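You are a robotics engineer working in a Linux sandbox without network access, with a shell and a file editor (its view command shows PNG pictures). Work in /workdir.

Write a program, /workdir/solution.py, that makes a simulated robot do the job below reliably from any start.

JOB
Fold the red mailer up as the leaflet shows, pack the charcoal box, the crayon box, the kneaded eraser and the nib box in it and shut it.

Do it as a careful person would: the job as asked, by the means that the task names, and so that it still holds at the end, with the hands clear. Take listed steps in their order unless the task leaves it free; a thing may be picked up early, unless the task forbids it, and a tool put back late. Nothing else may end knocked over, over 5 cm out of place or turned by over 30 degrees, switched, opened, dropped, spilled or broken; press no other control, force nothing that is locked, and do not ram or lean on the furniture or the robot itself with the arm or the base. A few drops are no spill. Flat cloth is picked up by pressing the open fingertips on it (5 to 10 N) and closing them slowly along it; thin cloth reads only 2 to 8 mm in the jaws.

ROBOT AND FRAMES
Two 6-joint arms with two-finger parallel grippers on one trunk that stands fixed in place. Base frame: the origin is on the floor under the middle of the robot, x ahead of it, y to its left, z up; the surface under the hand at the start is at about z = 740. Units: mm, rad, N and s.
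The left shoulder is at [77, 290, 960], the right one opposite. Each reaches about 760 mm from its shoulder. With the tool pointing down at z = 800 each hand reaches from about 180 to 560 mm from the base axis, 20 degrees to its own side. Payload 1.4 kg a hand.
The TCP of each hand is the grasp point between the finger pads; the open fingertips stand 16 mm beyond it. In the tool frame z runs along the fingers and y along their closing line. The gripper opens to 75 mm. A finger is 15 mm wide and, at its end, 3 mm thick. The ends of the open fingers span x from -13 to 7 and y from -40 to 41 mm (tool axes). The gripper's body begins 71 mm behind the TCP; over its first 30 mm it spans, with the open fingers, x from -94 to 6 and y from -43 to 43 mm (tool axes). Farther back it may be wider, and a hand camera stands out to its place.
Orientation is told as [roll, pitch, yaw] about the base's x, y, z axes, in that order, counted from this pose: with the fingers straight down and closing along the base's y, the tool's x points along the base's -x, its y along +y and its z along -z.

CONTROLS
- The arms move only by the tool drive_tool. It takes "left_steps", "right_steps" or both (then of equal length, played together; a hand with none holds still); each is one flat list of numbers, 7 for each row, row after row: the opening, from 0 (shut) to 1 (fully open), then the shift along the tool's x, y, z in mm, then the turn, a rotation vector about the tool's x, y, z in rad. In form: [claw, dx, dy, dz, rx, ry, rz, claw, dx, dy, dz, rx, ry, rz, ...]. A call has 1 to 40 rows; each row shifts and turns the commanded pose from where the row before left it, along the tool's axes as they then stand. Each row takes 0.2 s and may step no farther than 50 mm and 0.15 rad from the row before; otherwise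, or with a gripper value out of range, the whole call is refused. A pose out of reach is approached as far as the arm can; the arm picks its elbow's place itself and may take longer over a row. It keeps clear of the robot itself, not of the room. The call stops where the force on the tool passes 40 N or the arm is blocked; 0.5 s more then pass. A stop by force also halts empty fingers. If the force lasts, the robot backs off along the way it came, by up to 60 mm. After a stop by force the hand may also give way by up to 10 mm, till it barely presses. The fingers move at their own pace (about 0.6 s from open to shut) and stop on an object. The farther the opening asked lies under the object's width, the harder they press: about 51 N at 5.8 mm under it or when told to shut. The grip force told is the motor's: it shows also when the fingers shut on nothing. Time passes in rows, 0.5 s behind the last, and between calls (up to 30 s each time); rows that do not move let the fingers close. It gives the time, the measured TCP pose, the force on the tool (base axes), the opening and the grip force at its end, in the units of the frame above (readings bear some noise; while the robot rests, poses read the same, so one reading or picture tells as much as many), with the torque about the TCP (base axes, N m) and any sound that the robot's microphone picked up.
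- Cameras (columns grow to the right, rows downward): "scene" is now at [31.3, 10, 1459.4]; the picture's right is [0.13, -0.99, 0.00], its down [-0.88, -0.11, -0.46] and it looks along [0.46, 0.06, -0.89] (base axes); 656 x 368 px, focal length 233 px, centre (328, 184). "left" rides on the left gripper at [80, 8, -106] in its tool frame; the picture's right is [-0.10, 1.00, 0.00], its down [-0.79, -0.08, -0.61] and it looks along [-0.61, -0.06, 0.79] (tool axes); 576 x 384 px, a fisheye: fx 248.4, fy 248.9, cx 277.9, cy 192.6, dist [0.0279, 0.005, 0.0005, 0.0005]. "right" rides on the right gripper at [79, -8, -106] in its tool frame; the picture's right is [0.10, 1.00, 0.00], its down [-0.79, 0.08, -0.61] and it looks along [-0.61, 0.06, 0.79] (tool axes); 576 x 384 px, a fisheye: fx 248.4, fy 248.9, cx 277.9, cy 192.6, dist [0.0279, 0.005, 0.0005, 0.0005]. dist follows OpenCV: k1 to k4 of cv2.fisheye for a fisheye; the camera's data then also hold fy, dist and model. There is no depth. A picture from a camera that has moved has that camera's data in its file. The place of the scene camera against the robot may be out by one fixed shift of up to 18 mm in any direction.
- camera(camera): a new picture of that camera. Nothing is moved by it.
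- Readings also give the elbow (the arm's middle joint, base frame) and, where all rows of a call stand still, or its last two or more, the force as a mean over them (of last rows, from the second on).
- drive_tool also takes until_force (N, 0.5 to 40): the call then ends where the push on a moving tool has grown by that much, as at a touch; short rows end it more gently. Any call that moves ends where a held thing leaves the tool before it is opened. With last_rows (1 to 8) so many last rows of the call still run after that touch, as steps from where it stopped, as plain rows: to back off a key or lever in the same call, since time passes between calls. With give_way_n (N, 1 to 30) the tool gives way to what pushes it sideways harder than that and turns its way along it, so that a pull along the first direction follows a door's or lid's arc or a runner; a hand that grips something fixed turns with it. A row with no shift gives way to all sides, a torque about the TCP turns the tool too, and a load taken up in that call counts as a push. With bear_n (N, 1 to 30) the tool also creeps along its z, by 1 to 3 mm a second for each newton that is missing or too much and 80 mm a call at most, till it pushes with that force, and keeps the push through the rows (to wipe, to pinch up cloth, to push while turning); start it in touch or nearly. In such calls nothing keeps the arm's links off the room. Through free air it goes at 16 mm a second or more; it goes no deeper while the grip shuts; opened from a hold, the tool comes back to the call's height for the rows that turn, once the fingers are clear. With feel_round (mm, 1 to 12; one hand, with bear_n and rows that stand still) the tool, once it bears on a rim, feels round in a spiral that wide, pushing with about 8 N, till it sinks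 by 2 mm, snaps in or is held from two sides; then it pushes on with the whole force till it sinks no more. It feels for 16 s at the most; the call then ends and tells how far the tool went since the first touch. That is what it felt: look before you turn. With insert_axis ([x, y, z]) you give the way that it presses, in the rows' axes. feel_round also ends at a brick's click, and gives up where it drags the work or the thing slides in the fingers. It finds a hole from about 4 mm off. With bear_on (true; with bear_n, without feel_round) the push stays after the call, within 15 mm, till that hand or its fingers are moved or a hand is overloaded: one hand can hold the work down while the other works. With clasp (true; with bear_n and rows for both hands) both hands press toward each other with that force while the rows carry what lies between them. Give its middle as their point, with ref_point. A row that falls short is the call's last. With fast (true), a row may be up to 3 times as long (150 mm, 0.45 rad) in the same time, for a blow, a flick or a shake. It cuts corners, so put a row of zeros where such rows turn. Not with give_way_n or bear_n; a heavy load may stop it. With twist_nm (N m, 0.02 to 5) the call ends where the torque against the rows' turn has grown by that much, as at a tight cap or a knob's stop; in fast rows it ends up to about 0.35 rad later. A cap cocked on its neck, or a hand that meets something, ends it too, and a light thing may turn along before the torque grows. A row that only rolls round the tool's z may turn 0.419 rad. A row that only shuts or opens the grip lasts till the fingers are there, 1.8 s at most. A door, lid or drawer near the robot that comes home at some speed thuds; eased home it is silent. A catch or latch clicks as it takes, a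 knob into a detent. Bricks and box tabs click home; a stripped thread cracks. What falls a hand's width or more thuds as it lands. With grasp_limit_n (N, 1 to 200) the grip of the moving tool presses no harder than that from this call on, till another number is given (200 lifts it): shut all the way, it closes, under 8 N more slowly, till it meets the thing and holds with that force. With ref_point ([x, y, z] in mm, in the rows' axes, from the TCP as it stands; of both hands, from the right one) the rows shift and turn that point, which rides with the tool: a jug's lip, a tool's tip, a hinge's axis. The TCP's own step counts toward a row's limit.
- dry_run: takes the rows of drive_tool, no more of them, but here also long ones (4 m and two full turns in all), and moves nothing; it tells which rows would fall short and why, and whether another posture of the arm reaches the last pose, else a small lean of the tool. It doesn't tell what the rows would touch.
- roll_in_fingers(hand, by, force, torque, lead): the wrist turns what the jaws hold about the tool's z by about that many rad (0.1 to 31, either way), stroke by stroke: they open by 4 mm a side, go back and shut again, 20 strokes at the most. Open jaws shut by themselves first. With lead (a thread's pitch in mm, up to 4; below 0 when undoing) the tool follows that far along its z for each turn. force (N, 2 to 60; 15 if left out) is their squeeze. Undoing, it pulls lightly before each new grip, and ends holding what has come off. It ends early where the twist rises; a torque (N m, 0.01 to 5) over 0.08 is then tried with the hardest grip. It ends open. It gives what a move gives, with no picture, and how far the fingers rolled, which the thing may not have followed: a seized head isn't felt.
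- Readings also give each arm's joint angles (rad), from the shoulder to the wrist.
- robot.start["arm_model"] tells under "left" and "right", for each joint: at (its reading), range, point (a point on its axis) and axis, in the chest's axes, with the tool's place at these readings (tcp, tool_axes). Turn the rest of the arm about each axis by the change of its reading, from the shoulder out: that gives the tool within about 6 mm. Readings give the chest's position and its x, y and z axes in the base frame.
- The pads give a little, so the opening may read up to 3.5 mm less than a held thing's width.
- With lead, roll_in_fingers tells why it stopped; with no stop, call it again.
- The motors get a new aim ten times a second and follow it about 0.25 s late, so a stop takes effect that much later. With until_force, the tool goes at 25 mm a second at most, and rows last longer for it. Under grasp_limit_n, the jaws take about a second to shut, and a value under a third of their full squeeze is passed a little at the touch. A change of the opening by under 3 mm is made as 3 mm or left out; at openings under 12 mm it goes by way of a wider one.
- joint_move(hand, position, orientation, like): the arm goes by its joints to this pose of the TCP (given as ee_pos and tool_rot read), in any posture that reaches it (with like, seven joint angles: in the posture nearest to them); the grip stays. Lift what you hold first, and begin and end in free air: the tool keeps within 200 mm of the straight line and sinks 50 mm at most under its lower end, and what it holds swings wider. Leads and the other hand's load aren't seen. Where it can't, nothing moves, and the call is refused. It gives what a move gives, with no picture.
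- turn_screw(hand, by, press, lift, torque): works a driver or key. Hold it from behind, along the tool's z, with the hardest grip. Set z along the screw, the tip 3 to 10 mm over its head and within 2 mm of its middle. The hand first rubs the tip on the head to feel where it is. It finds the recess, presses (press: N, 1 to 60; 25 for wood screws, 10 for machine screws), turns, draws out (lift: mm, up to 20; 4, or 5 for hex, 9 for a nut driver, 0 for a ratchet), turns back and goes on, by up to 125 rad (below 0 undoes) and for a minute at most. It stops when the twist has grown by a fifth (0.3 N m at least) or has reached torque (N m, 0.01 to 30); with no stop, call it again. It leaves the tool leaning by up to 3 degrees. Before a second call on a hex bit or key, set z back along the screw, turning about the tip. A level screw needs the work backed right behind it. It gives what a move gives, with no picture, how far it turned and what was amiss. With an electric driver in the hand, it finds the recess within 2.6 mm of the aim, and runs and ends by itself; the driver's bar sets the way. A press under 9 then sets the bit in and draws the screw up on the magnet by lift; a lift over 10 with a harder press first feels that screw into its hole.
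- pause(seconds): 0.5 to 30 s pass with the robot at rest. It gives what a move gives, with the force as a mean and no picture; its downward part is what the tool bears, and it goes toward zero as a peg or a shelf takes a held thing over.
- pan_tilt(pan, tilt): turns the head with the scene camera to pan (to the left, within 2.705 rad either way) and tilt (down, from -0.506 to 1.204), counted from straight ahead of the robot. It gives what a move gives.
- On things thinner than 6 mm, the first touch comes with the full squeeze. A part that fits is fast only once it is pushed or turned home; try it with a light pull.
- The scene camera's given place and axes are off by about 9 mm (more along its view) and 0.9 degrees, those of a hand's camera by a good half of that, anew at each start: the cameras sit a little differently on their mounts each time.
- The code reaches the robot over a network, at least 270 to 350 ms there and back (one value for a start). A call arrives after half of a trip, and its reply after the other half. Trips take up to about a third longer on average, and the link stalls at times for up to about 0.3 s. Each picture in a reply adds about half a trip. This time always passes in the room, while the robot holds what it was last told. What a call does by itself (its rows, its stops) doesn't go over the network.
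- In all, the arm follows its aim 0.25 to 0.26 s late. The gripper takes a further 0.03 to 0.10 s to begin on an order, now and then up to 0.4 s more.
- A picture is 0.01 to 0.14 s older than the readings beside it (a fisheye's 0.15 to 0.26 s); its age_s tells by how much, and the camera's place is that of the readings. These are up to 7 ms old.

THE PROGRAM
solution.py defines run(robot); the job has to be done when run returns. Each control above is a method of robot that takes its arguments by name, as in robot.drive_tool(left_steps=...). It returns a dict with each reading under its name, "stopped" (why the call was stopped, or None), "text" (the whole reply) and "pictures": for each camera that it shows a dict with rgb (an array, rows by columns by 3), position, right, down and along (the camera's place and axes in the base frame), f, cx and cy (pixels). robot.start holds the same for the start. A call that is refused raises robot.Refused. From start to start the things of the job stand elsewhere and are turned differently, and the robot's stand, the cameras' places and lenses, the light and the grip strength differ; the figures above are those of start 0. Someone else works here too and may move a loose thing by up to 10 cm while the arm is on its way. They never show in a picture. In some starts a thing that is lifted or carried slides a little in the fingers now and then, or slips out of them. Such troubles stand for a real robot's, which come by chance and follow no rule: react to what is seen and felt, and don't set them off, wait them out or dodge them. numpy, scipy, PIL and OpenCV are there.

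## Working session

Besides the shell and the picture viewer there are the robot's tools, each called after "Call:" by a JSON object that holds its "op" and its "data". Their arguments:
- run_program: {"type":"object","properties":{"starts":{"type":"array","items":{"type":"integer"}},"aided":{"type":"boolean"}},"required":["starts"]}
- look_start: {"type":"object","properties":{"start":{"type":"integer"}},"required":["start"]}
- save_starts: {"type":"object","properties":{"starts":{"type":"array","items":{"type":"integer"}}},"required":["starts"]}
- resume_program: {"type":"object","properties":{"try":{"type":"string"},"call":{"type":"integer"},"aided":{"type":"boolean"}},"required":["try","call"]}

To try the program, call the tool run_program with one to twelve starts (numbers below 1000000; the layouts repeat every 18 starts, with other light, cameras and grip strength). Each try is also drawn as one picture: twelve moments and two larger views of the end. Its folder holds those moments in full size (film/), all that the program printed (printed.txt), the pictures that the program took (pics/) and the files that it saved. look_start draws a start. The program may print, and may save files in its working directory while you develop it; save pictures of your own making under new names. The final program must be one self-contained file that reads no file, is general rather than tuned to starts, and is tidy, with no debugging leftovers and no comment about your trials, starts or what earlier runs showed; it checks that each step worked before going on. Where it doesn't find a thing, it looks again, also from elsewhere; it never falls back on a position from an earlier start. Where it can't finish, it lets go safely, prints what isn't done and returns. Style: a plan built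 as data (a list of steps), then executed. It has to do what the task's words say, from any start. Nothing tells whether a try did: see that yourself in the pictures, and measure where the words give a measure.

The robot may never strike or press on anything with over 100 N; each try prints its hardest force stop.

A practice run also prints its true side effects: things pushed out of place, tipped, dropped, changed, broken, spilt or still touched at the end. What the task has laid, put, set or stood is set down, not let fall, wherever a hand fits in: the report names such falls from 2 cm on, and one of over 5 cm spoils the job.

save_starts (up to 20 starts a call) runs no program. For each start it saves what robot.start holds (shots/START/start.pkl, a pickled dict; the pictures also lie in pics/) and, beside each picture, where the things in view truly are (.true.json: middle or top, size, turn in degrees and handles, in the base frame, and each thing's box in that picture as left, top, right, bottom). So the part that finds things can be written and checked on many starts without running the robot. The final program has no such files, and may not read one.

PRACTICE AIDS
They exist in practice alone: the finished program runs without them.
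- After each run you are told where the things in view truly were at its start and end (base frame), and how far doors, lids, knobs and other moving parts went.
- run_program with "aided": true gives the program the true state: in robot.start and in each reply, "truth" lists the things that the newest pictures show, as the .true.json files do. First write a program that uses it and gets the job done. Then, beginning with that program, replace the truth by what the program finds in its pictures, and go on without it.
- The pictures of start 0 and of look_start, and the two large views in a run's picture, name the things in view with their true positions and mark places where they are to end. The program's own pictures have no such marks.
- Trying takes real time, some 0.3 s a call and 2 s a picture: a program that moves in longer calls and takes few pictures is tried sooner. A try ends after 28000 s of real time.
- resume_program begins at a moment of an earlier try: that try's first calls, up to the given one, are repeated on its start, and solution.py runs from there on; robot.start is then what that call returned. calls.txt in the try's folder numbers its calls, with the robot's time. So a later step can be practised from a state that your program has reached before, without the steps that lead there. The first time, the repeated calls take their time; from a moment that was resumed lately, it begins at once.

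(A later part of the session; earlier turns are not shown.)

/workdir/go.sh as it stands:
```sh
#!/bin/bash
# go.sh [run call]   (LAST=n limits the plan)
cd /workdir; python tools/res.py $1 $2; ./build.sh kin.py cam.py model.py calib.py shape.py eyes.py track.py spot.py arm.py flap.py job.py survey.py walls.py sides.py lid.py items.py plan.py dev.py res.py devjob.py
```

```bash
cd /workdir && cat src/dev.py src/res.py src/devjob.py; cat tools/ed.py; cat build.sh out.sh; grep -ln "rays(" tools/*.py src/*.py; cat tools/check.py
```

```text
import pickle as _pk


class Logged:
    def __init__(self, robot):
        self.r = robot; self.start = robot.start; self.Refused = robot.Refused
        self.log = [('start', {}, self._slim(robot.start))]; self.notes = []; self.states = {}

    def _slim(self, r):
        r = dict(r)
        r['pictures'] = {c: {k: v for k, v in p.items() if k != 'rgb'} for c, p in r.get('pictures', {}).items()}
        return r

    def __getattr__(self, name):
        def f(**kw):
            try:
                r = getattr(self.r, name)(**kw)
            except self.Refused as e:
                self.log.append((name, kw, {'refused': str(e), 'pictures': {}}))
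                raise
            self.log.append((name, kw, self._slim(r)))
            return r
        return f

    def note(self, *a):
        self.notes.append((len(self.log) - 1,) + a)

    def dump(self):
        _pk.dump((self.log, self.notes), open('log.pkl', 'wb')); _pk.dump(self.states, open('states.pkl', 'wb'))


_out = open('out.txt', 'w')


def print(*a, end='\n'):
    _out.write(' '.join(str(x) for x in a) + end); _out.flush()
np.set_printoptions(suppress=True, linewidth=200)

def _felt(self, point=TIP):
    J = jacobian(self.hand, self.q)
    J = (J[:3] + np.cross(J[3:].T, self.reading[:3, :3] @ point).T) / 1e3
    friction = LAG + LAG_BY_LOAD * np.abs(self.load())
    return np.linalg.lstsq((J / (STIFFNESS * friction)).T, self.trail() / friction - 0.8 * self.heading, rcond=None)[0]
Arm.felt=_felt
Job.where=lambda self,hand,point=TIP: apply(inv(self.box) @ self.arms[hand].now(), point)
RESUME=b'\x80\x04\x95\x1c\\\x00\x00\x00\x00\x00\x00}\x94(\x8c\x08measured\x94\x88\x8c\x03box\x94\x8c\x16numpy._core.multiarray\x94\x8c\x0c_reconstruct\x94\x93\x94\x8c\x05numpy\x94\x8c\x07ndarray\x94\x93\x94K\x00\x85\x94C\x01b\x94\x87\x94R\x94(K\x01K\x04K\x04\x86\x94h\x06\x8c\x05dtype\x94\x93\x94\x8c\x02f8\x94\x89\x88\x87\x94R\x94(K\x03\x8c\x01<\x94NNNJ\xff\xff\xff\xffJ\xff\xff\xff\xffK\x00t\x94b\x89C\x80\x16-0\x8d\n\x8b\x80?\xecS\x81\x94\xbb\xff\xef?\x00\x00\x00\x00\x00\x00\x00\x00\x8f$\x8f:\x00\xffy@\xecS\x81\x94\xbb\xff\xef\xbf\x16-0\x8d\n\x8b\x80?\x00\x00\x00\x00\x00\x00\x00\x00\x0f}\xc0\xfd\xaf[\xd2\xbf\x00\x00\x00\x00\x00\x00\x00\x00\x00\x00\x00\x00\x00\x00\x00\x00\x00\x00\x00\x00\x00\x00\xf0?\x00\x00\x00\x00\x00 \x87@\x00\x00\x00\x00\x00\x00\x00\x00\x00\x00\x00\x00\x00\x00\x00\x00\x00\x00\x00\x00\x00\x00\x00\x00\x00\x00\x00\x00\x00\x00\xf0?\x94t\x94b\x8c\x06angles\x94}\x94(\x8c\x05floor\x94G\x00\x00\x00\x00\x00\x00\x00\x00\x8c\x05front\x94h\x03\x8c\x06scalar\x94\x93\x94h\x12C\x08\xfd\x1f\xf1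]\xc7\xceV@\x94\x86\x94R\x94\x8c\x04back\x94h\x1ch\x12C\x08\x18\xc9\xd9\xf4]IV@\x94\x86\x94R\x94\x8c\x03lid\x94h\x1ch\x12C\x08\xac\x0bnN\xd7\xd6@\xc0\x94\x86\x94R\x94\x8c\x04tuck\x94h\x1ch\x12C\x08\x07\x00\x923B\xdaS@\x94\x86\x94R\x94\x8c\x0bfront ear L\x94G@V\x80\x00\x00\x00\x00\x00\x8c\nback ear L\x94G@V\x80\x00\x00\x00\x00\x00\x8c\x07outer L\x94G@V\x80\x00\x00\x00\x00\x00\x8c\x05top L\x94G@V\x80\x00\x00\x00\x00\x00\x8c\x07inner L\x94G@V\x80\x00\x00\x00\x00\x00\x8c\x06wing L\x94h\x1ch\x12C\x08\x8f\xa0\xb3\xf4\x03QW@\x94\x86\x94R\x94\x8c\x0bfront ear R\x94G@V\x80\x00\x00\x00\x00\x00\x8c\nback ear R\x94G@V\x80\x00\x00\x00\x00\x00\x8c\x07outer R\x94G@V\x80\x00\x00\x00\x00\x00\x8c\x05top R\x94G@V\x80\x00\x00\x00\x00\x00\x8c\x07inner R\x94G@V\x80\x00\x00\x00\x00\x00\x8c\x06wing R\x94h\x1ch\x12C\x08m\x80\xd0\x94g\xfaU@\x94\x86\x94R\x94u\x8c\x06holder\x94\x8c\x05right\x94\x8c\nfront_rest\x94KZ\x8c\x05items\x94}\x94(\x8c\x0ekneaded eraser\x94h\x05h\x08K\x00\x85\x94h\n\x87\x94R\x94(K\x01K\x04K\x04\x86\x94h\x12\x89C\x80\x00\x00\x00\x00\x00\x00\xf0?\x07\\\x143&\xa6\xb1<\x00\x00\x00\x00\x00\x00\x00\x00\x00\x00\x00\x00\x00\xa0}@\x07\\\x143&\xa6\xb1\xbc\x00\x00\x00\x00\x00\x00\xf0?\x00\x00\x00\x00\x00\x00\x00\x00\x00\x00\x00\x00\x00\xd0r@\x00\x00\x00\x00\x00\x00\x00\x00\x00\x00\x00\x00\x00\x00\x00\x00\x00\x00\x00\x00\x00\x00\xf0?\x00\x00\x00\x00\x00 \x87@\x00\x00\x00\x00\x00\x00\x00\x00\x00\x00\x00\x00\x00\x00\x00\x00\x00\x00\x00\x00\x00\x00\x00\x00\x00\x00\x00\x00\x00\x00\xf0?\x94t\x94b\x8c\x07nib box\x94h\x05h\x08K\x00\x85\x94h\n\x87\x94R\x94(K\x01K\x04K\x04\x86\x94h\x12\x89C\x80%\xdc\xf7\xc9X\xde\xa1\xbfg\x05\xbfx\x02\xfb\xef\xbf\x00\x00\x00\x00\x00\x00\x00\x00\x00\x00\x00\x00\x00\xa0v@g\x05\xbfx\x02\xfb\xef?%\xdc\xf7\xc9X\xde\xa1\xbf\x00\x00\x00\x00\x00\x00\x00\x00\x00\x00\x00\x00\x00Pw\xc0\x00\x00\x00\x00\x00\x00\x00\x00\x00\x00\x00\x00\x00\x00\x00\x00\x00\x00\x00\x00\x00\x00\xf0?\x00\x00\x00\x00\x00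 \x87@\x00\x00\x00\x00\x00\x00\x00\x00\x00\x00\x00\x00\x00\x00\x00\x00\x00\x00\x00\x00\x00\x00\x00\x00\x00\x00\x00\x00\x00\x00\xf0?\x94t\x94b\x8c\x0ccharcoal box\x94h\x05h\x08K\x00\x85\x94h\n\x87\x94R\x94(K\x01K\x04K\x04\x86\x94h\x12\x89C\x80\x03\xb8\xff\x0e\xe4\xdf\xed?I\xd3\xce\x1f\x80\xef\xd6?\x00\x00\x00\x00\x00\x00\x00\x00\x00\x00\x00\x00\x00\xd8\x81@I\xd3\xce\x1f\x80\xef\xd6\xbf\x03\xb8\xff\x0e\xe4\xdf\xed?\x00\x00\x00\x00\x00\x00\x00\x00\x00\x00\x00\x00\x00\xe0o@\x00\x00\x00\x00\x00\x00\x00\x00\x00\x00\x00\x00\x00\x00\x00\x00\x00\x00\x00\x00\x00\x00\xf0?\x00\x00\x00\x00\x00 \x87@\x00\x00\x00\x00\x00\x00\x00\x00\x00\x00\x00\x00\x00\x00\x00\x00\x00\x00\x00\x00\x00\x00\x00\x00\x00\x00\x00\x00\x00\x00\xf0?\x94t\x94b\x8c\ncrayon box\x94h\x05h\x08K\x00\x85\x94h\n\x87\x94R\x94(K\x01K\x04K\x04\x86\x94h\x12\x89C\x80\x15\xbfHG\xdd\xe8\xee\xbf\x90\x06\x93\xc1}\x90\xd0\xbf\x00\x00\x00\x00\x00\x00\x00\x00\x00\x00\x00\x00\x00\xc0\x7f@\x90\x06\x93\xc1}\x90\xd0?\x15\xbfHG\xdd\xe8\xee\xbf\x00\x00\x00\x00\x00\x00\x00\x00\x00\x00\x00\x00\x00\xd0z\xc0\x00\x00\x00\x00\x00\x00\x00\x00\x00\x00\x00\x00\x00\x00\x00\x00\xfb\xff\xff\xff\xff\xff\xef?\x00\x00\x00\x00\x00 \x87@\x00\x00\x00\x00\x00\x00\x00\x00\x00\x00\x00\x00\x00\x00\x00\x00\x00\x00\x00\x00\x00\x00\x00\x00\x00\x00\x00\x00\x00\x00\xf0?\x94t\x94bu\x8c\x06parked\x94\x8f\x94(hC\x90\x8c\x06packed\x94\x8f\x94\x8c\x07clicked\x94\x8f\x94(K\x01J\xff\xff\xff\xff\x90\x8c\x07latched\x94}\x94(\x8c\x07outer L\x94G@V\x80\x00\x00\x00\x00\x00\x8c\x05top L\x94G@V\x80\x00\x00\x00\x00\x00\x8c\x07inner L\x94G@V\x80\x00\x00\x00\x00\x00\x8c\x0bfront ear L\x94G@V\x80\x00\x00\x00\x00\x00\x8c\nback ear L\x94G@V\x80\x00\x00\x00\x00\x00\x8c\x07outer R\x94G@V\x80\x00\x00\x00\x00\x00\x8c\x05top R\x94G@V\x80\x00\x00\x00\x00\x00\x8c\x07inner R\x94G@V\x80\x00\x00\x00\x00\x00\x8c\x0bfront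 ear R\x94G@V\x80\x00\x00\x00\x00\x00\x8c\nback ear R\x94G@V\x80\x00\x00\x00\x00\x00u\x8c\x07leaflet\x94h\x05h\x08K\x00\x85\x94h\n\x87\x94R\x94(K\x01M\x0c\x03K\x03\x86\x94h\x12\x89B I\x00\x00\x00\x00\x00\x00\x00`\x85@\x00\x00\x00\x00\x00\x00S\xc0\x00\x00\x00\x00\x00 \x87@\x00\x00\x00\x00\x00l\x85@\x00\x00\x00\x00\x00\x00S\xc0\x00\x00\x00\x00\x00p\x87@\x00\x00\x00\x00\x00x\x85@\x00\x00\x00\x00\x00\x00S\xc0\x00\x00\x00\x00\x00\xc0\x87@\x00\x00\x00\x00\x00\x84\x85@\x00\x00\x00\x00\x00\x00S\xc0\x00\x00\x00\x00\x00\x10\x88@\x00\x00\x00\x00\x00\x90\x85@\x00\x00\x00\x00\x00\x00S\xc0\x00\x00\x00\x00\x00`\x88@\x00\x00\x00\x00\x00\x9c\x85@\x00\x00\x00\x00\x00\x00S\xc0\x00\x00\x00\x00\x00\xb0\x88@\x00\x00\x00\x00\x00\xa8\x85@\x00\x00\x00\x00\x00\x00S\xc0\x00\x00\x00\x00\x00\x00\x89@\x00\x00\x00\x00\x00\xb4\x85@\x00\x00\x00\x00\x00\x00S\xc0\x00\x00\x00\x00\x00P\x89@\x00\x00\x00\x00\x00\xc0\x85@\x00\x00\x00\x00\x00\x00S\xc0\x00\x00\x00\x00\x00\xa0\x89@\x00\x00\x00\x00\x00\xcc\x85@\x00\x00\x00\x00\x00\x00S\xc0\x00\x00\x00\x00\x00\xf0\x89@\x00\x00\x00\x00\x00\xd8\x85@\x00\x00\x00\x00\x00\x00S\xc0\x00\x00\x00\x00\x00@\x8a@\x00\x00\x00\x00\x00\xe4\x85@\x00\x00\x00\x00\x00\x00S\xc0\x00\x00\x00\x00\x00\x90\x8a@\x00\x00\x00\x00\x00\xf0\x85@\x00\x00\x00\x00\x00\x00S\xc0\x00\x00\x00\x00\x00\xe0\x8a@\x00\x00\x00\x00\x00\xfc\x85@\x00\x00\x00\x00\x00\x00S\xc0\x00\x00\x00\x00\x000\x8b@\x00\x00\x00\x00\x00\x08\x86@\x00\x00\x00\x00\x00\x00S\xc0\x00\x00\x00\x00\x00\x80\x8b@\x00\x00\x00\x00\x00\x14\x86@\x00\x00\x00\x00\x00\x00S\xc0\x00\x00\x00\x00\x00\xd0\x8b@\x00\x00\x00\x00\x00 \x86@\x00\x00\x00\x00\x00\x00S\xc0\x00\x00\x00\x00\x00 \x8c@\x00\x00\x00\x00\x00,\x86@\x00\x00\x00\x00\x00\x00S\xc0\x00\x00\x00\x00\x00p\x8c@\x00\x00\x00\x00\x008\x86@\x00\x00\x00\x00\x00\x00S\xc0\x00\x00\x00\x00\x00\xc0\x8c@\x00\x00\x00\x00\x00D\x86@\x00\x00\x00\x00\x00\x00S\xc0\x00\x00\x00\x00\x00\x10\x8d@\x00\x00\x00\x00\x00P\x86@\x00\x00\x00\x00\x00\x00S\xc0\x00\x00\x00\x00\x00`\x8d@\x00\x00\x00\x00\x00\\\x86@\x00\x00\x00\x00\x00\x00S\xc0\x00\x00\x00\x00\x00\xb0\x8d@\x00\x00\x00\x00\x00h\x86@\x00\x00\x00\x00\x00\x00S\xc0\x00\x00\x00\x00\x00\x00\x8e@\x00\x00\x00\x00\x00t\x86@\x00\x00\x00\x00\x00\x00S\xc0\x00\x00\x00\x00\x00P\x8e@\x00\x00\x00\x00\x00\x80\x86@\x00\x00\x00\x00\x00\x00S\xc0\x00\x00\x00\x00\x00\xa0\x8e@\x00\x00\x00\x00\x00\x8c\x86@\x00\x00\x00\x00\x00\x00S\xc0\x00\x00\x00\x00\x00\xf0\x8e@\x00\x00\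x00\x00\x00`\x85@\x00\x00\x00\x00\x00\x00Q\xc0\x00\x00\x00\x00\x00 \x87@\x00\x00\x00\x00\x00l\x85@\x00\x00\x00\x00\x00\x00Q\xc0\x00\x00\x00\x00\x00p\x87@\x00\x00\x00\x00\x00x\x85@\x00\x00\x00\x00\x00\x00Q\xc0\x00\x00\x00\x00\x00\xc0\x87@\x00\x00\x00\x00\x00\x84\x85@\x00\x00\x00\x00\x00\x00Q\xc0\x00\x00\x00\x00\x00\x10\x88@\x00\x00\x00\x00\x00\x90\x85@\x00\x00\x00\x00\x00\x00Q\xc0\x00\x00\x00\x00\x00`\x88@\x00\x00\x00\x00\x00\x9c\x85@\x00\x00\x00\x00\x00\x00Q\xc0\x00\x00\x00\x00\x00\xb0\x88@\x00\x00\x00\x00\x00\xa8\x85@\x00\x00\x00\x00\x00\x00Q\xc0\x00\x00\x00\x00\x00\x00\x89@\x00\x00\x00\x00\x00\xb4\x85@\x00\x00\x00\x00\x00\x00Q\xc0\x00\x00\x00\x00\x00P\x89@\x00\x00\x00\x00\x00\xc0\x85@\x00\x00\x00\x00\x00\x00Q\xc0\x00\x00\x00\x00\x00\xa0\x89@\x00\x00\x00\x00\x00\xcc\x85@\x00\x00\x00\x00\x00\x00Q\xc0\x00\x00\x00\x00\x00\xf0\x89@\x00\x00\x00\x00\x00\xd8\x85@\x00\x00\x00\x00\x00\x00Q\xc0\x00\x00\x00\x00\x00@\x8a@\x00\x00\x00\x00\x00\xe4\x85@\x00\x00\x00\x00\x00\x00Q\xc0\x00\x00\x00\x00\x00\x90\x8a@\x00\x00\x00\x00\x00\xf0\x85@\x00\x00\x00\x00\x00\x00Q\xc0\x00\x00\x00\x00\x00\xe0\x8a@\x00\x00\x00\x00\x00\xfc\x85@\x00\x00\x00\x00\x00\x00Q\xc0\x00\x00\x00\x00\x000\x8b@\x00\x00\x00\x00\x00\x08\x86@\x00\x00\x00\x00\x00\x00Q\xc0\x00\x00\x00\x00\x00\x80\x8b@\x00\x00\x00\x00\x00\x14\x86@\x00\x00\x00\x00\x00\x00Q\xc0\x00\x00\x00\x00\x00\xd0\x8b@\x00\x00\x00\x00\x00 \x86@\x00\x00\x00\x00\x00\x00Q\xc0\x00\x00\x00\x00\x00 \x8c@\x00\x00\x00\x00\x00,\x86@\x00\x00\x00\x00\x00\x00Q\xc0\x00\x00\x00\x00\x00p\x8c@\x00\x00\x00\x00\x008\x86@\x00\x00\x00\x00\x00\x00Q\xc0\x00\x00\x00\x00\x00\xc0\x8c@\x00\x00\x00\x00\x00D\x86@\x00\x00\x00\x00\x00\x00Q\xc0\x00\x00\x00\x00\x00\x10\x8d@\x00\x00\x00\x00\x00P\x86@\x00\x00\x00\x00\x00\x00Q\xc0\x00\x00\x00\x00\x00`\x8d@\x00\x00\x00\x00\x00\\\x86@\x00\x00\x00\x00\x00\x00Q\xc0\x00\x00\x00\x00\x00\xb0\x8d@\x00\x00\x00\x00\x00h\x86@\x00\x00\x00\x00\x00\x00Q\xc0\x00\x00\x00\x00\x00\x00\x8e@\x00\x00\x00\x00\x00t\x86@\x00\x00\x00\x00\x00\x00Q\xc0\x00\x00\x00\x00\x00P\x8e@\x00\x00\x00\x00\x00\x80\x86@\x00\x00\x00\x00\x00\x00Q\xc0\x00\x00\x00\x00\x00\xa0\x8e@\x00\x00\x00\x00\x00\x8c\x86@\x00\x00\x00\x00\x00\x00Q\xc0\x00\x00\x00\x00\x00\xf0\x8e@\x00\x00\x00\x00\x00`\x85@\x00\x00\x00\x00\x00\x00N\xc0\x00\x00\x00\x00\x00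 \x87@\x00\x00\x00\x00\x00l\x85@\x00\x00\x00\x00\x00\x00N\xc0\x00\x00\x00\x00\x00p\x87@\x00\x00\x00\x00\x00x\x85@\x00\x00\x00\x00\x00\x00N\xc0\x00\x00\x00\x00\x00\xc0\x87@\x00\x00\x00\x00\x00\x84\x85@\x00\x00\x00\x00\x00\x00N\xc0\x00\x00\x00\x00\x00\x10\x88@\x00\x00\x00\x00\x00\x90\x85@\x00\x00\x00\x00\x00\x00N\xc0\x00\x00\x00\x00\x00`\x88@\x00\x00\x00\x00\x00\x9c\x85@\x00\x00\x00\x00\x00\x00N\xc0\x00\x00\x00\x00\x00\xb0\x88@\x00\x00\x00\x00\x00\xa8\x85@\x00\x00\x00\x00\x00\x00N\xc0\x00\x00\x00\x00\x00\x00\x89@\x00\x00\x00\x00\x00\xb4\x85@\x00\x00\x00\x00\x00\x00N\xc0\x00\x00\x00\x00\x00P\x89@\x00\x00\x00\x00\x00\xc0\x85@\x00\x00\x00\x00\x00\x00N\xc0\x00\x00\x00\x00\x00\xa0\x89@\x00\x00\x00\x00\x00\xcc\x85@\x00\x00\x00\x00\x00\x00N\xc0\x00\x00\x00\x00\x00\xf0\x89@\x00\x00\x00\x00\x00\xd8\x85@\x00\x00\x00\x00\x00\x00N\xc0\x00\x00\x00\x00\x00@\x8a@\x00\x00\x00\x00\x00\xe4\x85@\x00\x00\x00\x00\x00\x00N\xc0\x00\x00\x00\x00\x00\x90\x8a@\x00\x00\x00\x00\x00\xf0\x85@\x00\x00\x00\x00\x00\x00N\xc0\x00\x00\x00\x00\x00\xe0\x8a@\x00\x00\x00\x00\x00\xfc\x85@\x00\x00\x00\x00\x00\x00N\xc0\x00\x00\x00\x00\x000\x8b@\x00\x00\x00\x00\x00\x08\x86@\x00\x00\x00\x00\x00\x00N\xc0\x00\x00\x00\x00\x00\x80\x8b@\x00\x00\x00\x00\x00\x14\x86@\x00\x00\x00\x00\x00\x00N\xc0\x00\x00\x00\x00\x00\xd0\x8b@\x00\x00\x00\x00\x00 \x86@\x00\x00\x00\x00\x00\x00N\xc0\x00\x00\x00\x00\x00 \x8c@\x00\x00\x00\x00\x00,\x86@\x00\x00\x00\x00\x00\x00N\xc0\x00\x00\x00\x00\x00p\x8c@\x00\x00\x00\x00\x008\x86@\x00\x00\x00\x00\x00\x00N\xc0\x00\x00\x00\x00\x00\xc0\x8c@\x00\x00\x00\x00\x00D\x86@\x00\x00\x00\x00\x00\x00N\xc0\x00\x00\x00\x00\x00\x10\x8d@\x00\x00\x00\x00\x00P\x86@\x00\x00\x00\x00\x00\x00N\xc0\x00\x00\x00\x00\x00`\x8d@\x00\x00\x00\x00\x00\\\x86@\x00\x00\x00\x00\x00\x00N\xc0\x00\x00\x00\x00\x00\xb0\x8d@\x00\x00\x00\x00\x00h\x86@\x00\x00\x00\x00\x00\x00N\xc0\x00\x00\x00\x00\x00\x00\x8e@\x00\x00\x00\x00\x00t\x86@\x00\x00\x00\x00\x00\x00N\xc0\x00\x00\x00\x00\x00P\x8e@\x00\x00\x00\x00\x00\x80\x86@\x00\x00\x00\x00\x00\x00N\xc0\x00\x00\x00\x00\x00\xa0\x8e@\x00\x00\x00\x00\x00\x8c\x86@\x00\x00\x00\x00\x00\x00N\xc0\x00\x00\x00\x00\x00\xf0\x8e@\x00\x00\x00\x00\x00`\x85@\x00\x00\x00\x00\x00\x00J\xc0\x00\x00\x00\x00\x00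 \x87@\x00\x00\x00\x00\x00l\x85@\x00\x00\x00\x00\x00\x00J\xc0\x00\x00\x00\x00\x00p\x87@\x00\x00\x00\x00\x00x\x85@\x00\x00\x00\x00\x00\x00J\xc0\x00\x00\x00\x00\x00\xc0\x87@\x00\x00\x00\x00\x00\x84\x85@\x00\x00\x00\x00\x00\x00J\xc0\x00\x00\x00\x00\x00\x10\x88@\x00\x00\x00\x00\x00\x90\x85@\x00\x00\x00\x00\x00\x00J\xc0\x00\x00\x00\x00\x00`\x88@\x00\x00\x00\x00\x00\x9c\x85@\x00\x00\x00\x00\x00\x00J\xc0\x00\x00\x00\x00\x00\xb0\x88@\x00\x00\x00\x00\x00\xa8\x85@\x00\x00\x00\x00\x00\x00J\xc0\x00\x00\x00\x00\x00\x00\x89@\x00\x00\x00\x00\x00\xb4\x85@\x00\x00\x00\x00\x00\x00J\xc0\x00\x00\x00\x00\x00P\x89@\x00\x00\x00\x00\x00\xc0\x85@\x00\x00\x00\x00\x00\x00J\xc0\x00\x00\x00\x00\x00\xa0\x89@\x00\x00\x00\x00\x00\xcc\x85@\x00\x00\x00\x00\x00\x00J\xc0\x00\x00\x00\x00\x00\xf0\x89@\x00\x00\x00\x00\x00\xd8\x85@\x00\x00\x00\x00\x00\x00J\xc0\x00\x00\x00\x00\x00@\x8a@\x00\x00\x00\x00\x00\xe4\x85@\x00\x00\x00\x00\x00\x00J\xc0\x00\x00\x00\x00\x00\x90\x8a@\x00\x00\x00\x00\x00\xf0\x85@\x00\x00\x00\x00\x00\x00J\xc0\x00\x00\x00\x00\x00\xe0\x8a@\x00\x00\x00\x00\x00\xfc\x85@\x00\x00\x00\x00\x00\x00J\xc0\x00\x00\x00\x00\x000\x8b@\x00\x00\x00\x00\x00\x08\x86@\x00\x00\x00\x00\x00\x00J\xc0\x00\x00\x00\x00\x00\x80\x8b@\x00\x00\x00\x00\x00\x14\x86@\x00\x00\x00\x00\x00\x00J\xc0\x00\x00\x00\x00\x00\xd0\x8b@\x00\x00\x00\x00\x00 \x86@\x00\x00\x00\x00\x00\x00J\xc0\x00\x00\x00\x00\x00 \x8c@\x00\x00\x00\x00\x00,\x86@\x00\x00\x00\x00\x00\x00J\xc0\x00\x00\x00\x00\x00p\x8c@\x00\x00\x00\x00\x008\x86@\x00\x00\x00\x00\x00\x00J\xc0\x00\x00\x00\x00\x00\xc0\x8c@\x00\x00\x00\x00\x00D\x86@\x00\x00\x00\x00\x00\x00J\xc0\x00\x00\x00\x00\x00\x10\x8d@\x00\x00\x00\x00\x00P\x86@\x00\x00\x00\x00\x00\x00J\xc0\x00\x00\x00\x00\x00`\x8d@\x00\x00\x00\x00\x00\\\x86@\x00\x00\x00\x00\x00\x00J\xc0\x00\x00\x00\x00\x00\xb0\x8d@\x00\x00< truncated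 60520 characters >\x00\x00\x00\x00\x00\x00\x00\x00\xf0?\x00\x00\x00\x00\x00\x00\x00\x00\x00\x00\x00\x00\x00\x00\x00\x00\x00\x00\x00\x00\x00\x00\x00\x00\x00\x00\x00\x00\x00\x00\xf0\xbf\x94t\x94bh\x05h\x08K\x00\x85\x94h\n\x87\x94R\x94(K\x01K\x03\x85\x94h\x12\x89C\x18\x00\x00\x00\x00\x00@u@\x00\x00\x00\x00\x00\xc0r@\x00\x00\x00\x00\x00 \x8c@\x94t\x94bG\x00\x00\x00\x00\x00\x00\x00\x00h\x05h\x08K\x00\x85\x94h\n\x87\x94R\x94(K\x01K\x03\x85\x94h\x12\x89C\x18\x00\x00\x00\x00\x00\x00\x00\x00\x00\x00\x00\x00\x00\x00\x00\x00\x00\x00\x00\x00\x00\x00\x00\x00\x94t\x94bh\x05h\x08K\x00\x85\x94h\n\x87\x94R\x94(K\x01K\x03\x85\x94h\x12\x89C\x18\x00\x00\x00\x00\x00\x00\x00\x00\x00\x00\x00\x00\x00\x00\x00\x00\x00\x00\x00\x00\x00\x000@\x94t\x94bh\x05h\x08K\x00\x85\x94h\n\x87\x94R\x94(K\x01K\x03\x85\x94h\x12\x89C\x18\x00\x00\x00\x00\x00\x00\x00\x00\x00\x00\x00\x00\x00\x00\x00\x00\x00\x00\x00\x00\x00\x00\x00\x00\x94t\x94bt\x94\x8c\x05mount\x94h\x05h\x08K\x00\x85\x94h\n\x87\x94R\x94(K\x01K\x04K\x04\x86\x94h\x12\x89C\x80\x0e\x89\xa1\x19\xc3\xf7\xb8\xbfw\xa6\xea\xfat5\xe9\xbf\t\x84\x7f Ov\xe3\xbf\xe0\xe59\xe5\x17\xd1S@\xe4\xcb\x18\xa6\xf1\xd8\xef?\xf7t\xd7q\xce\xd6\xb3\xbf\xdf\x8c,Z\xcaQ\xae\xbf\xc0"\xf4"\xc9C @\x88\x1e\xbee\x89\x9d?\xbf\x8d\x17\x80e\xde\x8d\xe3\xbf\x9d\xd3q]\x9bT\xe9?8\xbfp@\xf1\xa9Z\xc0\x00\x00\x00\x00\x00\x00\x00\x00\x00\x00\x00\x00\x00\x00\x00\x00\x00\x00\x00\x00\x00\x00\x00\x00\x00\x00\x00\x00\x00\x00\xf0?\x94t\x94buh?}\x94(h\xadh?h\x81h\x8ch\xaeh\x05h\x08K\x00\x85\x94h\n\x87\x94R\x94(K\x01K\x06\x85\x94h\x12\x89C0\x00\x00\x00\x00\x00\x00\xf0?\r&\xdd\x08\x1a\xa8\xef\xbf\x00\x00\x00\x00\x00\x00\xf0?\x00\x00\x00\x00\x00\x00\xf0\xbf\x00\x00\x00\x00\x00\x00\xf0?\x00\x00\x00\x00\x00\x00\xf0?\x94t\x94bh\xb5h\x05h\x08K\x00\x85\x94h\n\x87\x94R\x94(K\x01K\x04K\x04\x86\x94h\x12\x89C\x80@\xd8NRV}\xb8\xbfdy\xda3w\xd9\xef\xbf@\xab\xfd\x1cOZ\x8f\xbf\xcd\xcc\xcc\xcc\xcc\\v@|\xdc\x82\xdd#\x06\xeb\xbfHK\x01I\xa8\xb0\xb2?\xc8\xfb\xb4\xf8Q\xfa\xe0?\xcd\xcc\xcc\xcc\xcc\xacS\xc0\x0f\x06\'2\xb8\xdc\xe0\xbfH\x10\x86\xf1\x83M\xb0?\xd7b8\xd7\xcf\x1e\xeb\xbffffffN\x88@\x00\x00\x00\x00\x00\x00\x00\x00\x00\x00\x00\x00\x00\x00\x00\x00\x00\x00\x00\x00\x00\x00\x00\x00\x00\x00\x00\x00\x00\x00\xf0?\x94t\x94bh\xbch\x05h\x08K\x00\x85\x94h\n\x87\x94R\x94(K\x01K\x06\x85\x94h\x12\x89C0\xaf\x94\x07@FO\xe0?\xd2*\xf9e\xdaU\xe0?\x13\xd6+O\x90\xa4\x00@\xc8-\xf1\xa684\xd1?\xb9I\xec\xeb\x17K\xf1?\xf4\xf2\xd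9\xcf\xb3\xc2\xec\xbf\x94t\x94bh\xc3G@\x04\x00\x00\x00\x00\x00\x00h\xc4h\x05h\x08K\x00\x85\x94h\n\x87\x94R\x94(K\x01K\x04K\x04\x86\x94h\x12\x89C\x80\xe2\xe0Z\xa0|\x16\xc3\xbf\xb4\xf3\x87\n\xd6\x86\xef\xbfYv\xa6u\xa2\x9b\xb5\xbfga\xc0\xb4\xd8\x9at@o\xbb\xa7>\'\xc6\xec\xbf}v\x08\xbbf\x7f\xb9?\xf4c\xb1\x86\xceD\xdb?\x19\x81\x00_\x8b,Z\xc0\xcb\xee\xb5\xa8\xd1S\xda\xbf\x9a\r\xb1\xe2\xff\xd8\xc1?1\x83\xc0\xbe\xe0\xd2\xec\xbf\xf4g\xd4:r\x84\x87@\x00\x00\x00\x00\x00\x00\x00\x00\x00\x00\x00\x00\x00\x00\x00\x00\x00\x00\x00\x00\x00\x00\x00\x00\x00\x00\x00\x00\x00\x00\xf0?\x94t\x94bh\xcbh\x05h\x08K\x00\x85\x94h\n\x87\x94R\x94(K\x01K\x06\x85\x94h\x12\x89C0\xa4\xbe\x95\x1e\xd8M\xe0?9X\xa1\xa9\xd6:\xe0?yU\'\xa4\xc2\xa3\x00@x7\x91\xbb\x8e\xc1\xd1?\x80\xf4\xe92\xc56\xf1?/o\xa5\xc9\xb5\xa6\xec\xbf\x94t\x94bh\xd2(h\x05h\x08K\x00\x85\x94h\n\x87\x94R\x94(K\x01K\x03K\x03\x86\x94h\x12\x89CH\x05\xd6\xc4\xd8\x02h\x98<\x00\x00\x00\x00\x00\x00\xf0\xbf\xcf\x1bm\x18Z\xb4m<\xa8\xf4\x97\x9bw\xe3\xe9\xbfh\xc8\xa4\xccj\xb6\x91\xbc^Zu\x04#\xcf\xe2?^Zu\x04#\xcf\xe2\xbf\x08x\x14\x13~!\x91\xbc\xa8\xf4\x97\x9bw\xe3\xe9\xbf\x94t\x94bh\x05h\x08K\x00\x85\x94h\n\x87\x94R\x94(K\x01K\x03\x85\x94h\x12\x89C\x18fffff\xb6v@\x00\x00\x00\x00\x00\x00N\xc0\xcd\xcc\xcc\xcc\xcc\x0c\x88@\x94t\x94bG\x00\x00\x00\x00\x00\x00\x00\x00h\x05h\x08K\x00\x85\x94h\n\x87\x94R\x94(K\x01K\x03\x85\x94h\x12\x89C\x18\x00\x00\x00\x00\x00\x00\x00\x00\x00\x00\x00\x00\x00\x00\x00\x00\x00\x00\x00\x00\x00\x00(\xc0\x94t\x94bh\x05h\x08K\x00\x85\x94h\n\x87\x94R\x94(K\x01K\x03\x85\x94h\x12\x89C\x18\x00\x00\x00\x00\x00\x00\x18@\x00\x00\x00\x00\x00\x00\x00\x00\x00\x00\x00\x00\x00\x000@\x94t\x94bh\x05h\x08K\x00\x85\x94h\n\x87\x94R\x94(K\x01K\x03\x85\x94h\x12\x89C\x18a`\xc0\xe4Y\xd9\xb9\xb9\x9e7{\xea??\x17=\x00\x00\x00\x00\x00\x00\x00\x00\x94t\x94bt\x94h\xf2h\x05h\x08K\x00\x85\x94h\n\x87\x94R\x94(K\x01K\x04K\x04\x86\x94h\x12\x89C\x80\x08=\x89\x8eP{\xb8?\xdcz\xfbv{4\xe9\xbf\xbe\xfb>T\nz\xe3\xbf\xcaV\x07\xe8\xec\xc1S@R\x14\xab4t\xda\xef?R\xe63\xd4\x1eR\xb3?\xbfD\xb7\xdc3\x12\xae?@{M\x13\xe57\x1b\xc0\xff\xbe?/oS5\xbf\x18~\x8f33\x91\xe3\xbfR\xd4\xbd\xd9\x08R\xe9?\xd8\xbc\x02!\xf6\xe4Z\xc0\x00\x00\x00\x00\x00\x00\x00\x00\x00\x00\x00\x00\x00\x00\x00\x00\x00\x00\x00\x00\x00\x00\x00\x00\x00\x00\x00\x00\x00\x00\xf0?\x94t\x94buuu.'
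FIRST=319
LAST=99
FROM=None
import traceback,time as _time
SHORT={'front wall':'front','back wall':'back','lid':'lid','lid tuck flap':'tuck','tuck flap':'tuck'}
for _t,_n in (('L','left'),('R','right')):
    SHORT.update({_n+' '+k:v+' '+_t for k,v in {'front ear':'front ear','back ear':'back ear','outer wall':'outer','wall top':'top','inner wall':'inner','lid wing':'wing'}.items()})
class Dev(Job):
    def __init__(s,robot):
        if RESUME: robot.start['pictures']={h:dict(position=[0,0,0],right=[1,0,0],down=[0,1,0],along=[0,0,1]) for h in HANDS}
        Job.__init__(s,robot); s.r=robot; s.off=None; s.true=None; s.ang={}; s.things={}; s.fresh=set(); s.shots=[]; s.looks=[]; s.step=0; s.told={}
        if RESUME:
            st=_pk.loads(RESUME)
            for h,d in st.pop('arms').items(): d['goal']=Way(*d['goal']);s.arms[h].__dict__.update(d)
            s.__dict__.update(st)
            if s.leaflet is None: s.leaflet=np.array([(s.far+.15*z,y,740+z) for y in range(-250,110,10) for z in range(0,260,10)])
    def n(s): return FIRST+len(s.r.log)-1
    def tell(s,*a): print('   ',*a)
    def tell_seek(s,name,views,merit,place):
        e=(place_of(inv(s.off@s.things[name])@place)*[1,1,57.3]) if name in s.things and s.off is not None else np.zeros(3);e[2]=(e[2]+90)%180-90
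        if merit<0.75 or np.abs(e).max()>5: print('    seek',name,[v.name[0] for v in views],round(merit,2),place_of(place).round(1),'err',e.round())
    def begin(s,step):
        s.step=PLAN.index(step);s.r.states[s.n()]=s.state()
        print('==',s.n(),step.name,'t=%d'%[l[2]['time_s'] for l in s.r.log if 'time_s' in l[2]][-1])
    def state(s):
        st={k:v for k,v in s.__dict__.items() if k not in('r','robot','arms','views','shots','looks','heard','misses')}
        st['arms']={h:dict(a.__dict__,goal=(a.goal.R,a.goal.at,a.goal.opening,a.goal.force,a.goal.point,a.goal.torque)) for h,a in s.arms.items()}
        return _pk.dumps(st)
    def move(s,*a,**k):
        n=len(s.heard)
        try: Job.move(s,*a,**k)
        finally:
            ex=[l for l in s.heard[n:].replace('time_s','\ntime_s').split('\n') if l and not l.startswith(('left_','right_','left joints','right joints','chest','head','time','stops so'))]
            if ex: print('%4d TEXT'%s.n(),[l[:75] for l in ex])
            s.r.states[s.n()]=s.state()
    def shot(s,c):
        x=Job.shot(s,c);s.shots.append((s.n(),dict(x.__dict__,picture=dict(x.picture,rgb=cv2.imencode('.png',x.picture['rgb'])[1]))))
        for t in s.r.log[-1][2].get('truth',[]):
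            if t['name']=='red mailer': s.true=on_table(*t['centre'][:2],np.radians(t['yaw'])); s.m=t
            elif 'now' in t: n=SHORT.get(t['name'][11:],t['name'][11:]);s.ang[n]=t['now'];s.fresh.add(n)
            elif 'centre' in t and 'yaw' in t: s.things[t['name']]=on_table(*t['centre'][:2],np.radians(t['yaw']))
        return x
    def truly(s):
        if s.true is None: return print()
        if s.off is None: s.off=s.box@inv(s.true)
        new={k:v for k,v in s.ang.items() if abs(v-s.told.get(k,0))>2.5};s.told.update(new)
        print(' | true',(place_of(inv(s.box)@s.off@s.true)*[1,1,57.3]).round().astype(int),'z %d tilt %d'%(s.m['centre'][2]-741,s.m['tilt']) if s.m['tilt'] else '',{k:round(v) for k,v in new.items()} or '')
    def note(s,tag,h,*cams):
        a=s.arms[h];g=s.goal(h)
        print('%4d'%s.n(),tag,h[0],'off',(s.where(h,g.point)-g.at).round().astype(int),'F',(s.box[:3,:3].T@a.felt(g.point)).round().astype(int),'w',a.width,end='')
        if 'truth' in s.r.start:
            for c in dict.fromkeys(cams or [h]): s.shot(c)
        s.truly()
    def look(s,*creases):
        s.fresh=set();before=(s.box.copy(),dict(s.angles));s.share=-1
        try: Job.look(s,*creases)
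        finally:
            s.looks.append((s.n(),len(s.views),before,creases,s.box.copy(),dict(s.angles),{k:s.ang[k] for k in s.fresh}))
            print('%4d look q %.2f moved'%(s.n(),s.share),(place_of(inv(before[0])@s.box)*[1,1,57.3]).round().astype(int),{k:round(s.angles[k]) for k in s.angles if k in creases or abs(s.angles[k]-before[1][k])>2.5} or '',
                  *['ERR %s %+d'%(k,s.angles[k]-s.ang[k]) for k in s.fresh if k in (*WATCHED,*creases) and abs(s.angles[k]-s.ang[k])>4],end='');s.truly()
            s.r.states[s.n()]=s.state()
def run(robot):
    robot=Logged(robot);job=Dev(robot)
    try:
        if RESUME: job.look()
        for step in PLAN[[p.name for p in PLAN].index(FROM) if FROM else job.step:LAST]:
            if not carry_out(job,step): print('FAILED',step.name);back_off(job);break
        else: print('DONE')
    except Exception: print(traceback.format_exc()[-1200:])
    finally:
        print('cpu',round(_time.process_time()));robot.dump();_pk.dump((job.shots,job.looks,job.flaws,job.off),open('shots.pkl','wb'))
def sub(f,a,b,n=1):
    p=f'/workdir/src/{f}.py';s=open(p).read();assert a in s,(f,a);open(p,'w').write(s.replace(a,b) if n==0 else s.replace(a,b,n))
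def cut(f,a,b,new=''):
    p=f'/workdir/src/{f}.py';s=open(p).read();i=s.index(a);j=s.index(b,i+1) if b else len(s);open(p,'w').write(s[:i]+new+s[j:])
def add(f,t): open(f'/workdir/src/{f}.py','a').write(t)
#!/bin/bash
cd /workdir/src; cat "$@" > ../solution.py
#!/bin/bash
# out.sh [start [run]]
cd /workdir/runs; r=${2:-$(ls | tail -1 | cut -c1-3)}
if [ -z "$1" ]; then for d in ${r}_*; do echo "##### $d"; grep -v '^ *[0-9]* TEXT \[.sound' $d/out.txt | tail -${N:-8} | cut -c1-${W:-200}; done; else cut -c1-${W:-200} ${r}_start$1/out.txt; fi
tools/top.py
src/cam.py
import sys;sys.path.insert(0,'/workdir/tools')
from view import *
import traceback
os.chdir('/tmp');g={};exec(compile(open('/workdir/solution.py').read(),'/workdir/solution.py','exec'),g);g['print']=lambda *a,**k:None
from layouts import L,foot,near
from data import truth
ST=int(sys.argv[1]);m=Mock(g,ST);x=g['Job'](m);rows={h:[] for h in x.arms}
_ap=g['arm_parts']
def thin(h,T,w):
    at=g['chain'](h,g['joints'](h,T)[0])[2];return _ap(h,T,w)[:-2]+[g['rod'](at[2],at[3],45),g['rod'](at[1],at[2],45)]
g['arm_parts']=thin
orig=g['Arm'].row;total=[0];shots=[]
def row(a,w):
    r=orig(a,w);rows[a.hand].append((w.pose,w.opening,min(a.solve(w)[1],g['joints'](a.hand,a.command)[1]),a.command));return r
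g['Arm'].row=row
def drive(**kw):
    n=max(map(len,rows.values()));best=(99,-1,-1);st=(99,-1,-1);low=(999,-1);room=9;far=0;total[0]+=n*.2+.9
    S={k:v for k,v in slabs(g,x.box,x.angles).items() if x.angles['back']<=70 or k not in('lid','tuck','wing L','wing R')};names=list(S);card=((99,0,0),'');lid=((99,0,0),'')
    U={k:v for k,v in slabs(g,x.box,{**x.angles,'back':90,'tuck':max(15,x.angles['tuck'])}).items() if k in('lid','tuck','wing L','wing R')} if x.angles['back']>70 else {}
    for k in list(range(0,n,3))+[n-1]:
        P={};C={}
        for h,a in x.arms.items():
            T,o,r,c=rows[h][k] if rows[h] else (a.goal.pose,a.goal.opening,9,a.command);C[h]=g['arm_parts'](h,c,o);P[h]=g['arm_parts'](h,T,o);room=min(room,r)
            if rows[h]:
                st=min(st,closest(P[h][:-1],[STAND],99),closest(C[h][:-1],[STAND],99));low=min([low]+[(p[:,2].min()-740,i) for i,p in enumerate(P[h]) if i not in(0,5,1,6)])
                Q=np.vstack(P[h]);far=max(far,(Q[:,0]-.15*(Q[:,2]-740)).max())
        card=min([card]+[(closest([p for i,p in enumerate(P[h]) if i not in(0,1,5,6)],list(S.values()),99),h+' row %d/%d'%(k,n)) for h in rows])
        if U: lid=min([lid]+[(closest([p+1e3*(i in(0,1,5,6)) for i,p in enumerate(P[h])],list(U.values()),99),h+' row %d/%d'%(k,n)) for h in rows])
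        best=min(best,closest(P['left'],P['right'],99),closest(C['left'],C['right'],99))
    m.n+=1
    if card[0][0]<(5 if card[0][1] in(0,3) else 14): print(m.n,'card',card[1],'%.0f'%card[0][0],[n for i,n in enumerate(NAMES) if i not in(0,1,5,6)][card[0][1]],names[card[0][2]],[s.name for s in traceback.extract_stack() if 'solution' in s.filename][:2])
    if lid[0][0]<15: print(m.n,'LID',lid[1],'%.0f'%lid[0][0],NAMES[lid[0][1]],list(U)[lid[0][2]],[s.name for s in traceback.extract_stack() if 'solution' in s.filename][:2])
    if best[0]<20 or st[0]<20 or low[0]<8 or room<.08 or far>x.far-8:
        f=[s for s in traceback.extract_stack() if 'solution' in s.filename and s.name not in('move','go','travel','main')]
        print(m.n,'/'.join(s.name+':%d'%s.lineno for s in f),[h for h in rows if rows[h]],'arms %.0f %s %s'%(best[0],NAMES[best[1]],NAMES[best[2]]),'stand %.0f %s'%(st[0],NAMES[st[1]]),'low %.0f %s'%(low[0],NAMES[low[1]]),'room %.2f'%room,'far %d'%(far-x.far))
    r={'text':'left_ click','stopped':None}
    for h,a in x.arms.items():
        T=g['forward'](h,a.aim);rows[h].clear()
        r.update({h+'_ee_pos':T[:3,3],h+'_tool_rot':g['Rot'].from_matrix(T[:3,:3]@g['DOWN']).as_euler('xyz'),h+'_grip_width':max(2,a.goal.opening),h+'_force':[0,0,0],h+'_grasp_force':0})
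    m.log.append((0,0,r));return r
m.drive_tool=drive;m.pause=lambda **k:None;x.settle=lambda h:None;g['is_inside']=lambda *a:True
x.note=x.tell=x.tell_seek=x.begin=lambda *a:None
x.look=lambda *a:x.home(*[h for h in g['HANDS'] if h!=x.holder]);x.view=lambda c:None;g['seek']=lambda *a:True;g['holds']=lambda *a:True
T={}
for f in glob.glob(f'/workdir/shots/{ST}/pics/*true.json'):
    t=json.load(open(f));T.update(truth(g,t if isinstance(t,list) else t['things'],np.eye(4))['things'])
x.items={n:T[n] for n in g['ITEMS']};x.box=g['on_table'](*L[ST][:2],np.radians(L[ST][2]));x.far=float(os.environ.get('FAR',foot[ST]));x.near=near[ST];x.leaflet=np.array([(x.far,0,800.)]);x.stand_aside()
try:
    for step in g['PLAN'][1:int(os.environ.get('LAST',99))]:
        for _ in range(step.tries):
            if not step.done(x):
                import time;t=time.time();was=dict(x.items);step.act(x);x.look()
                if os.environ.get('V'): print('>',step.name,'%.0fs'%(time.time()-t),[(n[:4],*g['place_of'](was[n])[:2].round().astype(int).tolist(),*g['place_of'](p)[:2].round().astype(int).tolist()) for n,p in x.items.items() if p is not was[n]],{k:round(v) for k,v in x.angles.items() if v} if 'slide' in step.name else '')
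        if not step.done(x): print('NOT DONE',step.name)
    print('ok',m.n,'calls %.0f s'%total[0])
except g['Trouble'] as e: print('call',m.n+1,e,step.name,{h:a.aim.round(2) for h,a in x.arms.items()},[s.name+':%d'%s.lineno for s in traceback.extract_tb(e.__traceback__)][1:-1])
```

```bash
cd /workdir && cp -r src src_2215 && ./go.sh && for f in kin cam model calib shape eyes track spot arm flap job survey walls sides lid items plan; do awk -v f=$f 'length($0)>120 && $0 !~ /^ *job\.(note|tell|tell_seek|begin)\(/ {print f":"NR": "length($0)}' src/$f.py; done | tr '\n' ' '; grep -nE "^\s*(job\.(note|tell|tell_seek|begin)\(|self\.share =)" src/{job,survey,walls,sides,lid,items,plan}.py | cut -c1-110 | head -70
```

```text
eyes:97: 123 track:88: 121 track:99: 125 track:108: 135 track:142: 147 track:144: 122 spot:5: 122 spot:42: 135 spot:43: 127 spot:45: 133 spot:58: 134 arm:168: 122 job:15: 127 job:56: 127 job:117: 123 survey:11: 121 walls:42: 121 walls:47: 124 walls:81: 121 walls:114: 130 walls:141: 130 walls:151: 123 sides:24: 123 sides:132: 128 sides:134: 124 sides:143: 124 lid:39: 126 lid:49: 126 lid:59: 121 lid:88: 126 lid:92: 125 items:141: 126 items:168: 122 plan:22: 128 plan:27: 130 src/job.py:63:            self.share = share
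src/survey.py:142:    job.tell(len(sightings), misses.round(1), place_of(job.box), job.far)
src/survey.py:152:    job.tell('near', job.near, job.leaflet[[0, -1]])
src/walls.py:11:    job.note('closed', hand)
src/walls.py:14:    job.note('pry', hand)
src/walls.py:34:    job.note('taken', hand, 'scene')
src/walls.py:84:        job.note('slid', grip.hand, 'scene')
src/walls.py:117:    job.note('flat', hand, hand, 'scene')
src/walls.py:146:    job.note('drawn', 'left', 'scene')
src/walls.py:173:    job.note('under', 'left', 'scene')
src/walls.py:175:    job.note('110', 'left', 'scene')
src/walls.py:178:    job.note('164', 'left')
src/walls.py:190:    job.note('97', grip.hand, grip.hand, 'scene')
src/sides.py:89:    job.note('ear', hand)
src/sides.py:136:    job.note('up', hand, hand, 'scene')
src/sides.py:145:    job.note('168', hand)
src/sides.py:153:        job.note('stroke', hand)
src/sides.py:158:    job.note('off', hand)
src/sides.py:168:    job.note('pressed', hand)
src/sides.py:180:    job.note('square', WORKER[s], 'scene', WORKER[s])
src/lid.py:17:    job.note('pinch', hand)
src/lid.py:20:    job.note('tipped', hand, *HANDS)
src/lid.py:22:    job.note('back', hand, *HANDS)
src/lid.py:38:    job.note('pinch', hand)
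src/lid.py:40:    job.note('tipped', hand)
src/lid.py:61:    job.note('wing', hand, hand, 'scene')
src/lid.py:72:    job.note('hold', WORKER[s])
src/lid.py:101:    job.note('touch', hand, *HANDS)
src/lid.py:103:    job.note('lid51', hand, *HANDS)
src/lid.py:106:    job.note('squeezed', hand, *HANDS)
src/lid.py:108:    job.note('in', hand, *HANDS)
src/lid.py:110:    job.note('free', hand, *HANDS)
src/lid.py:112:    job.note('down', hand, *HANDS)
src/lid.py:115:        job.note('press', hand, *HANDS)
src/lid.py:133:    job.note('open', hand, *HANDS)
src/items.py:74:    job.tell_seek(name, views, merit, place)
src/items.py:94:    job.tell_seek(name + ' inside', [view], merit, place)
src/plan.py:61:        job.tell([f.name + ':%d' % f.lineno for f in traceback.extract_tb(trouble.__traceback__
src/plan.py:70:        job.begin(step)
```

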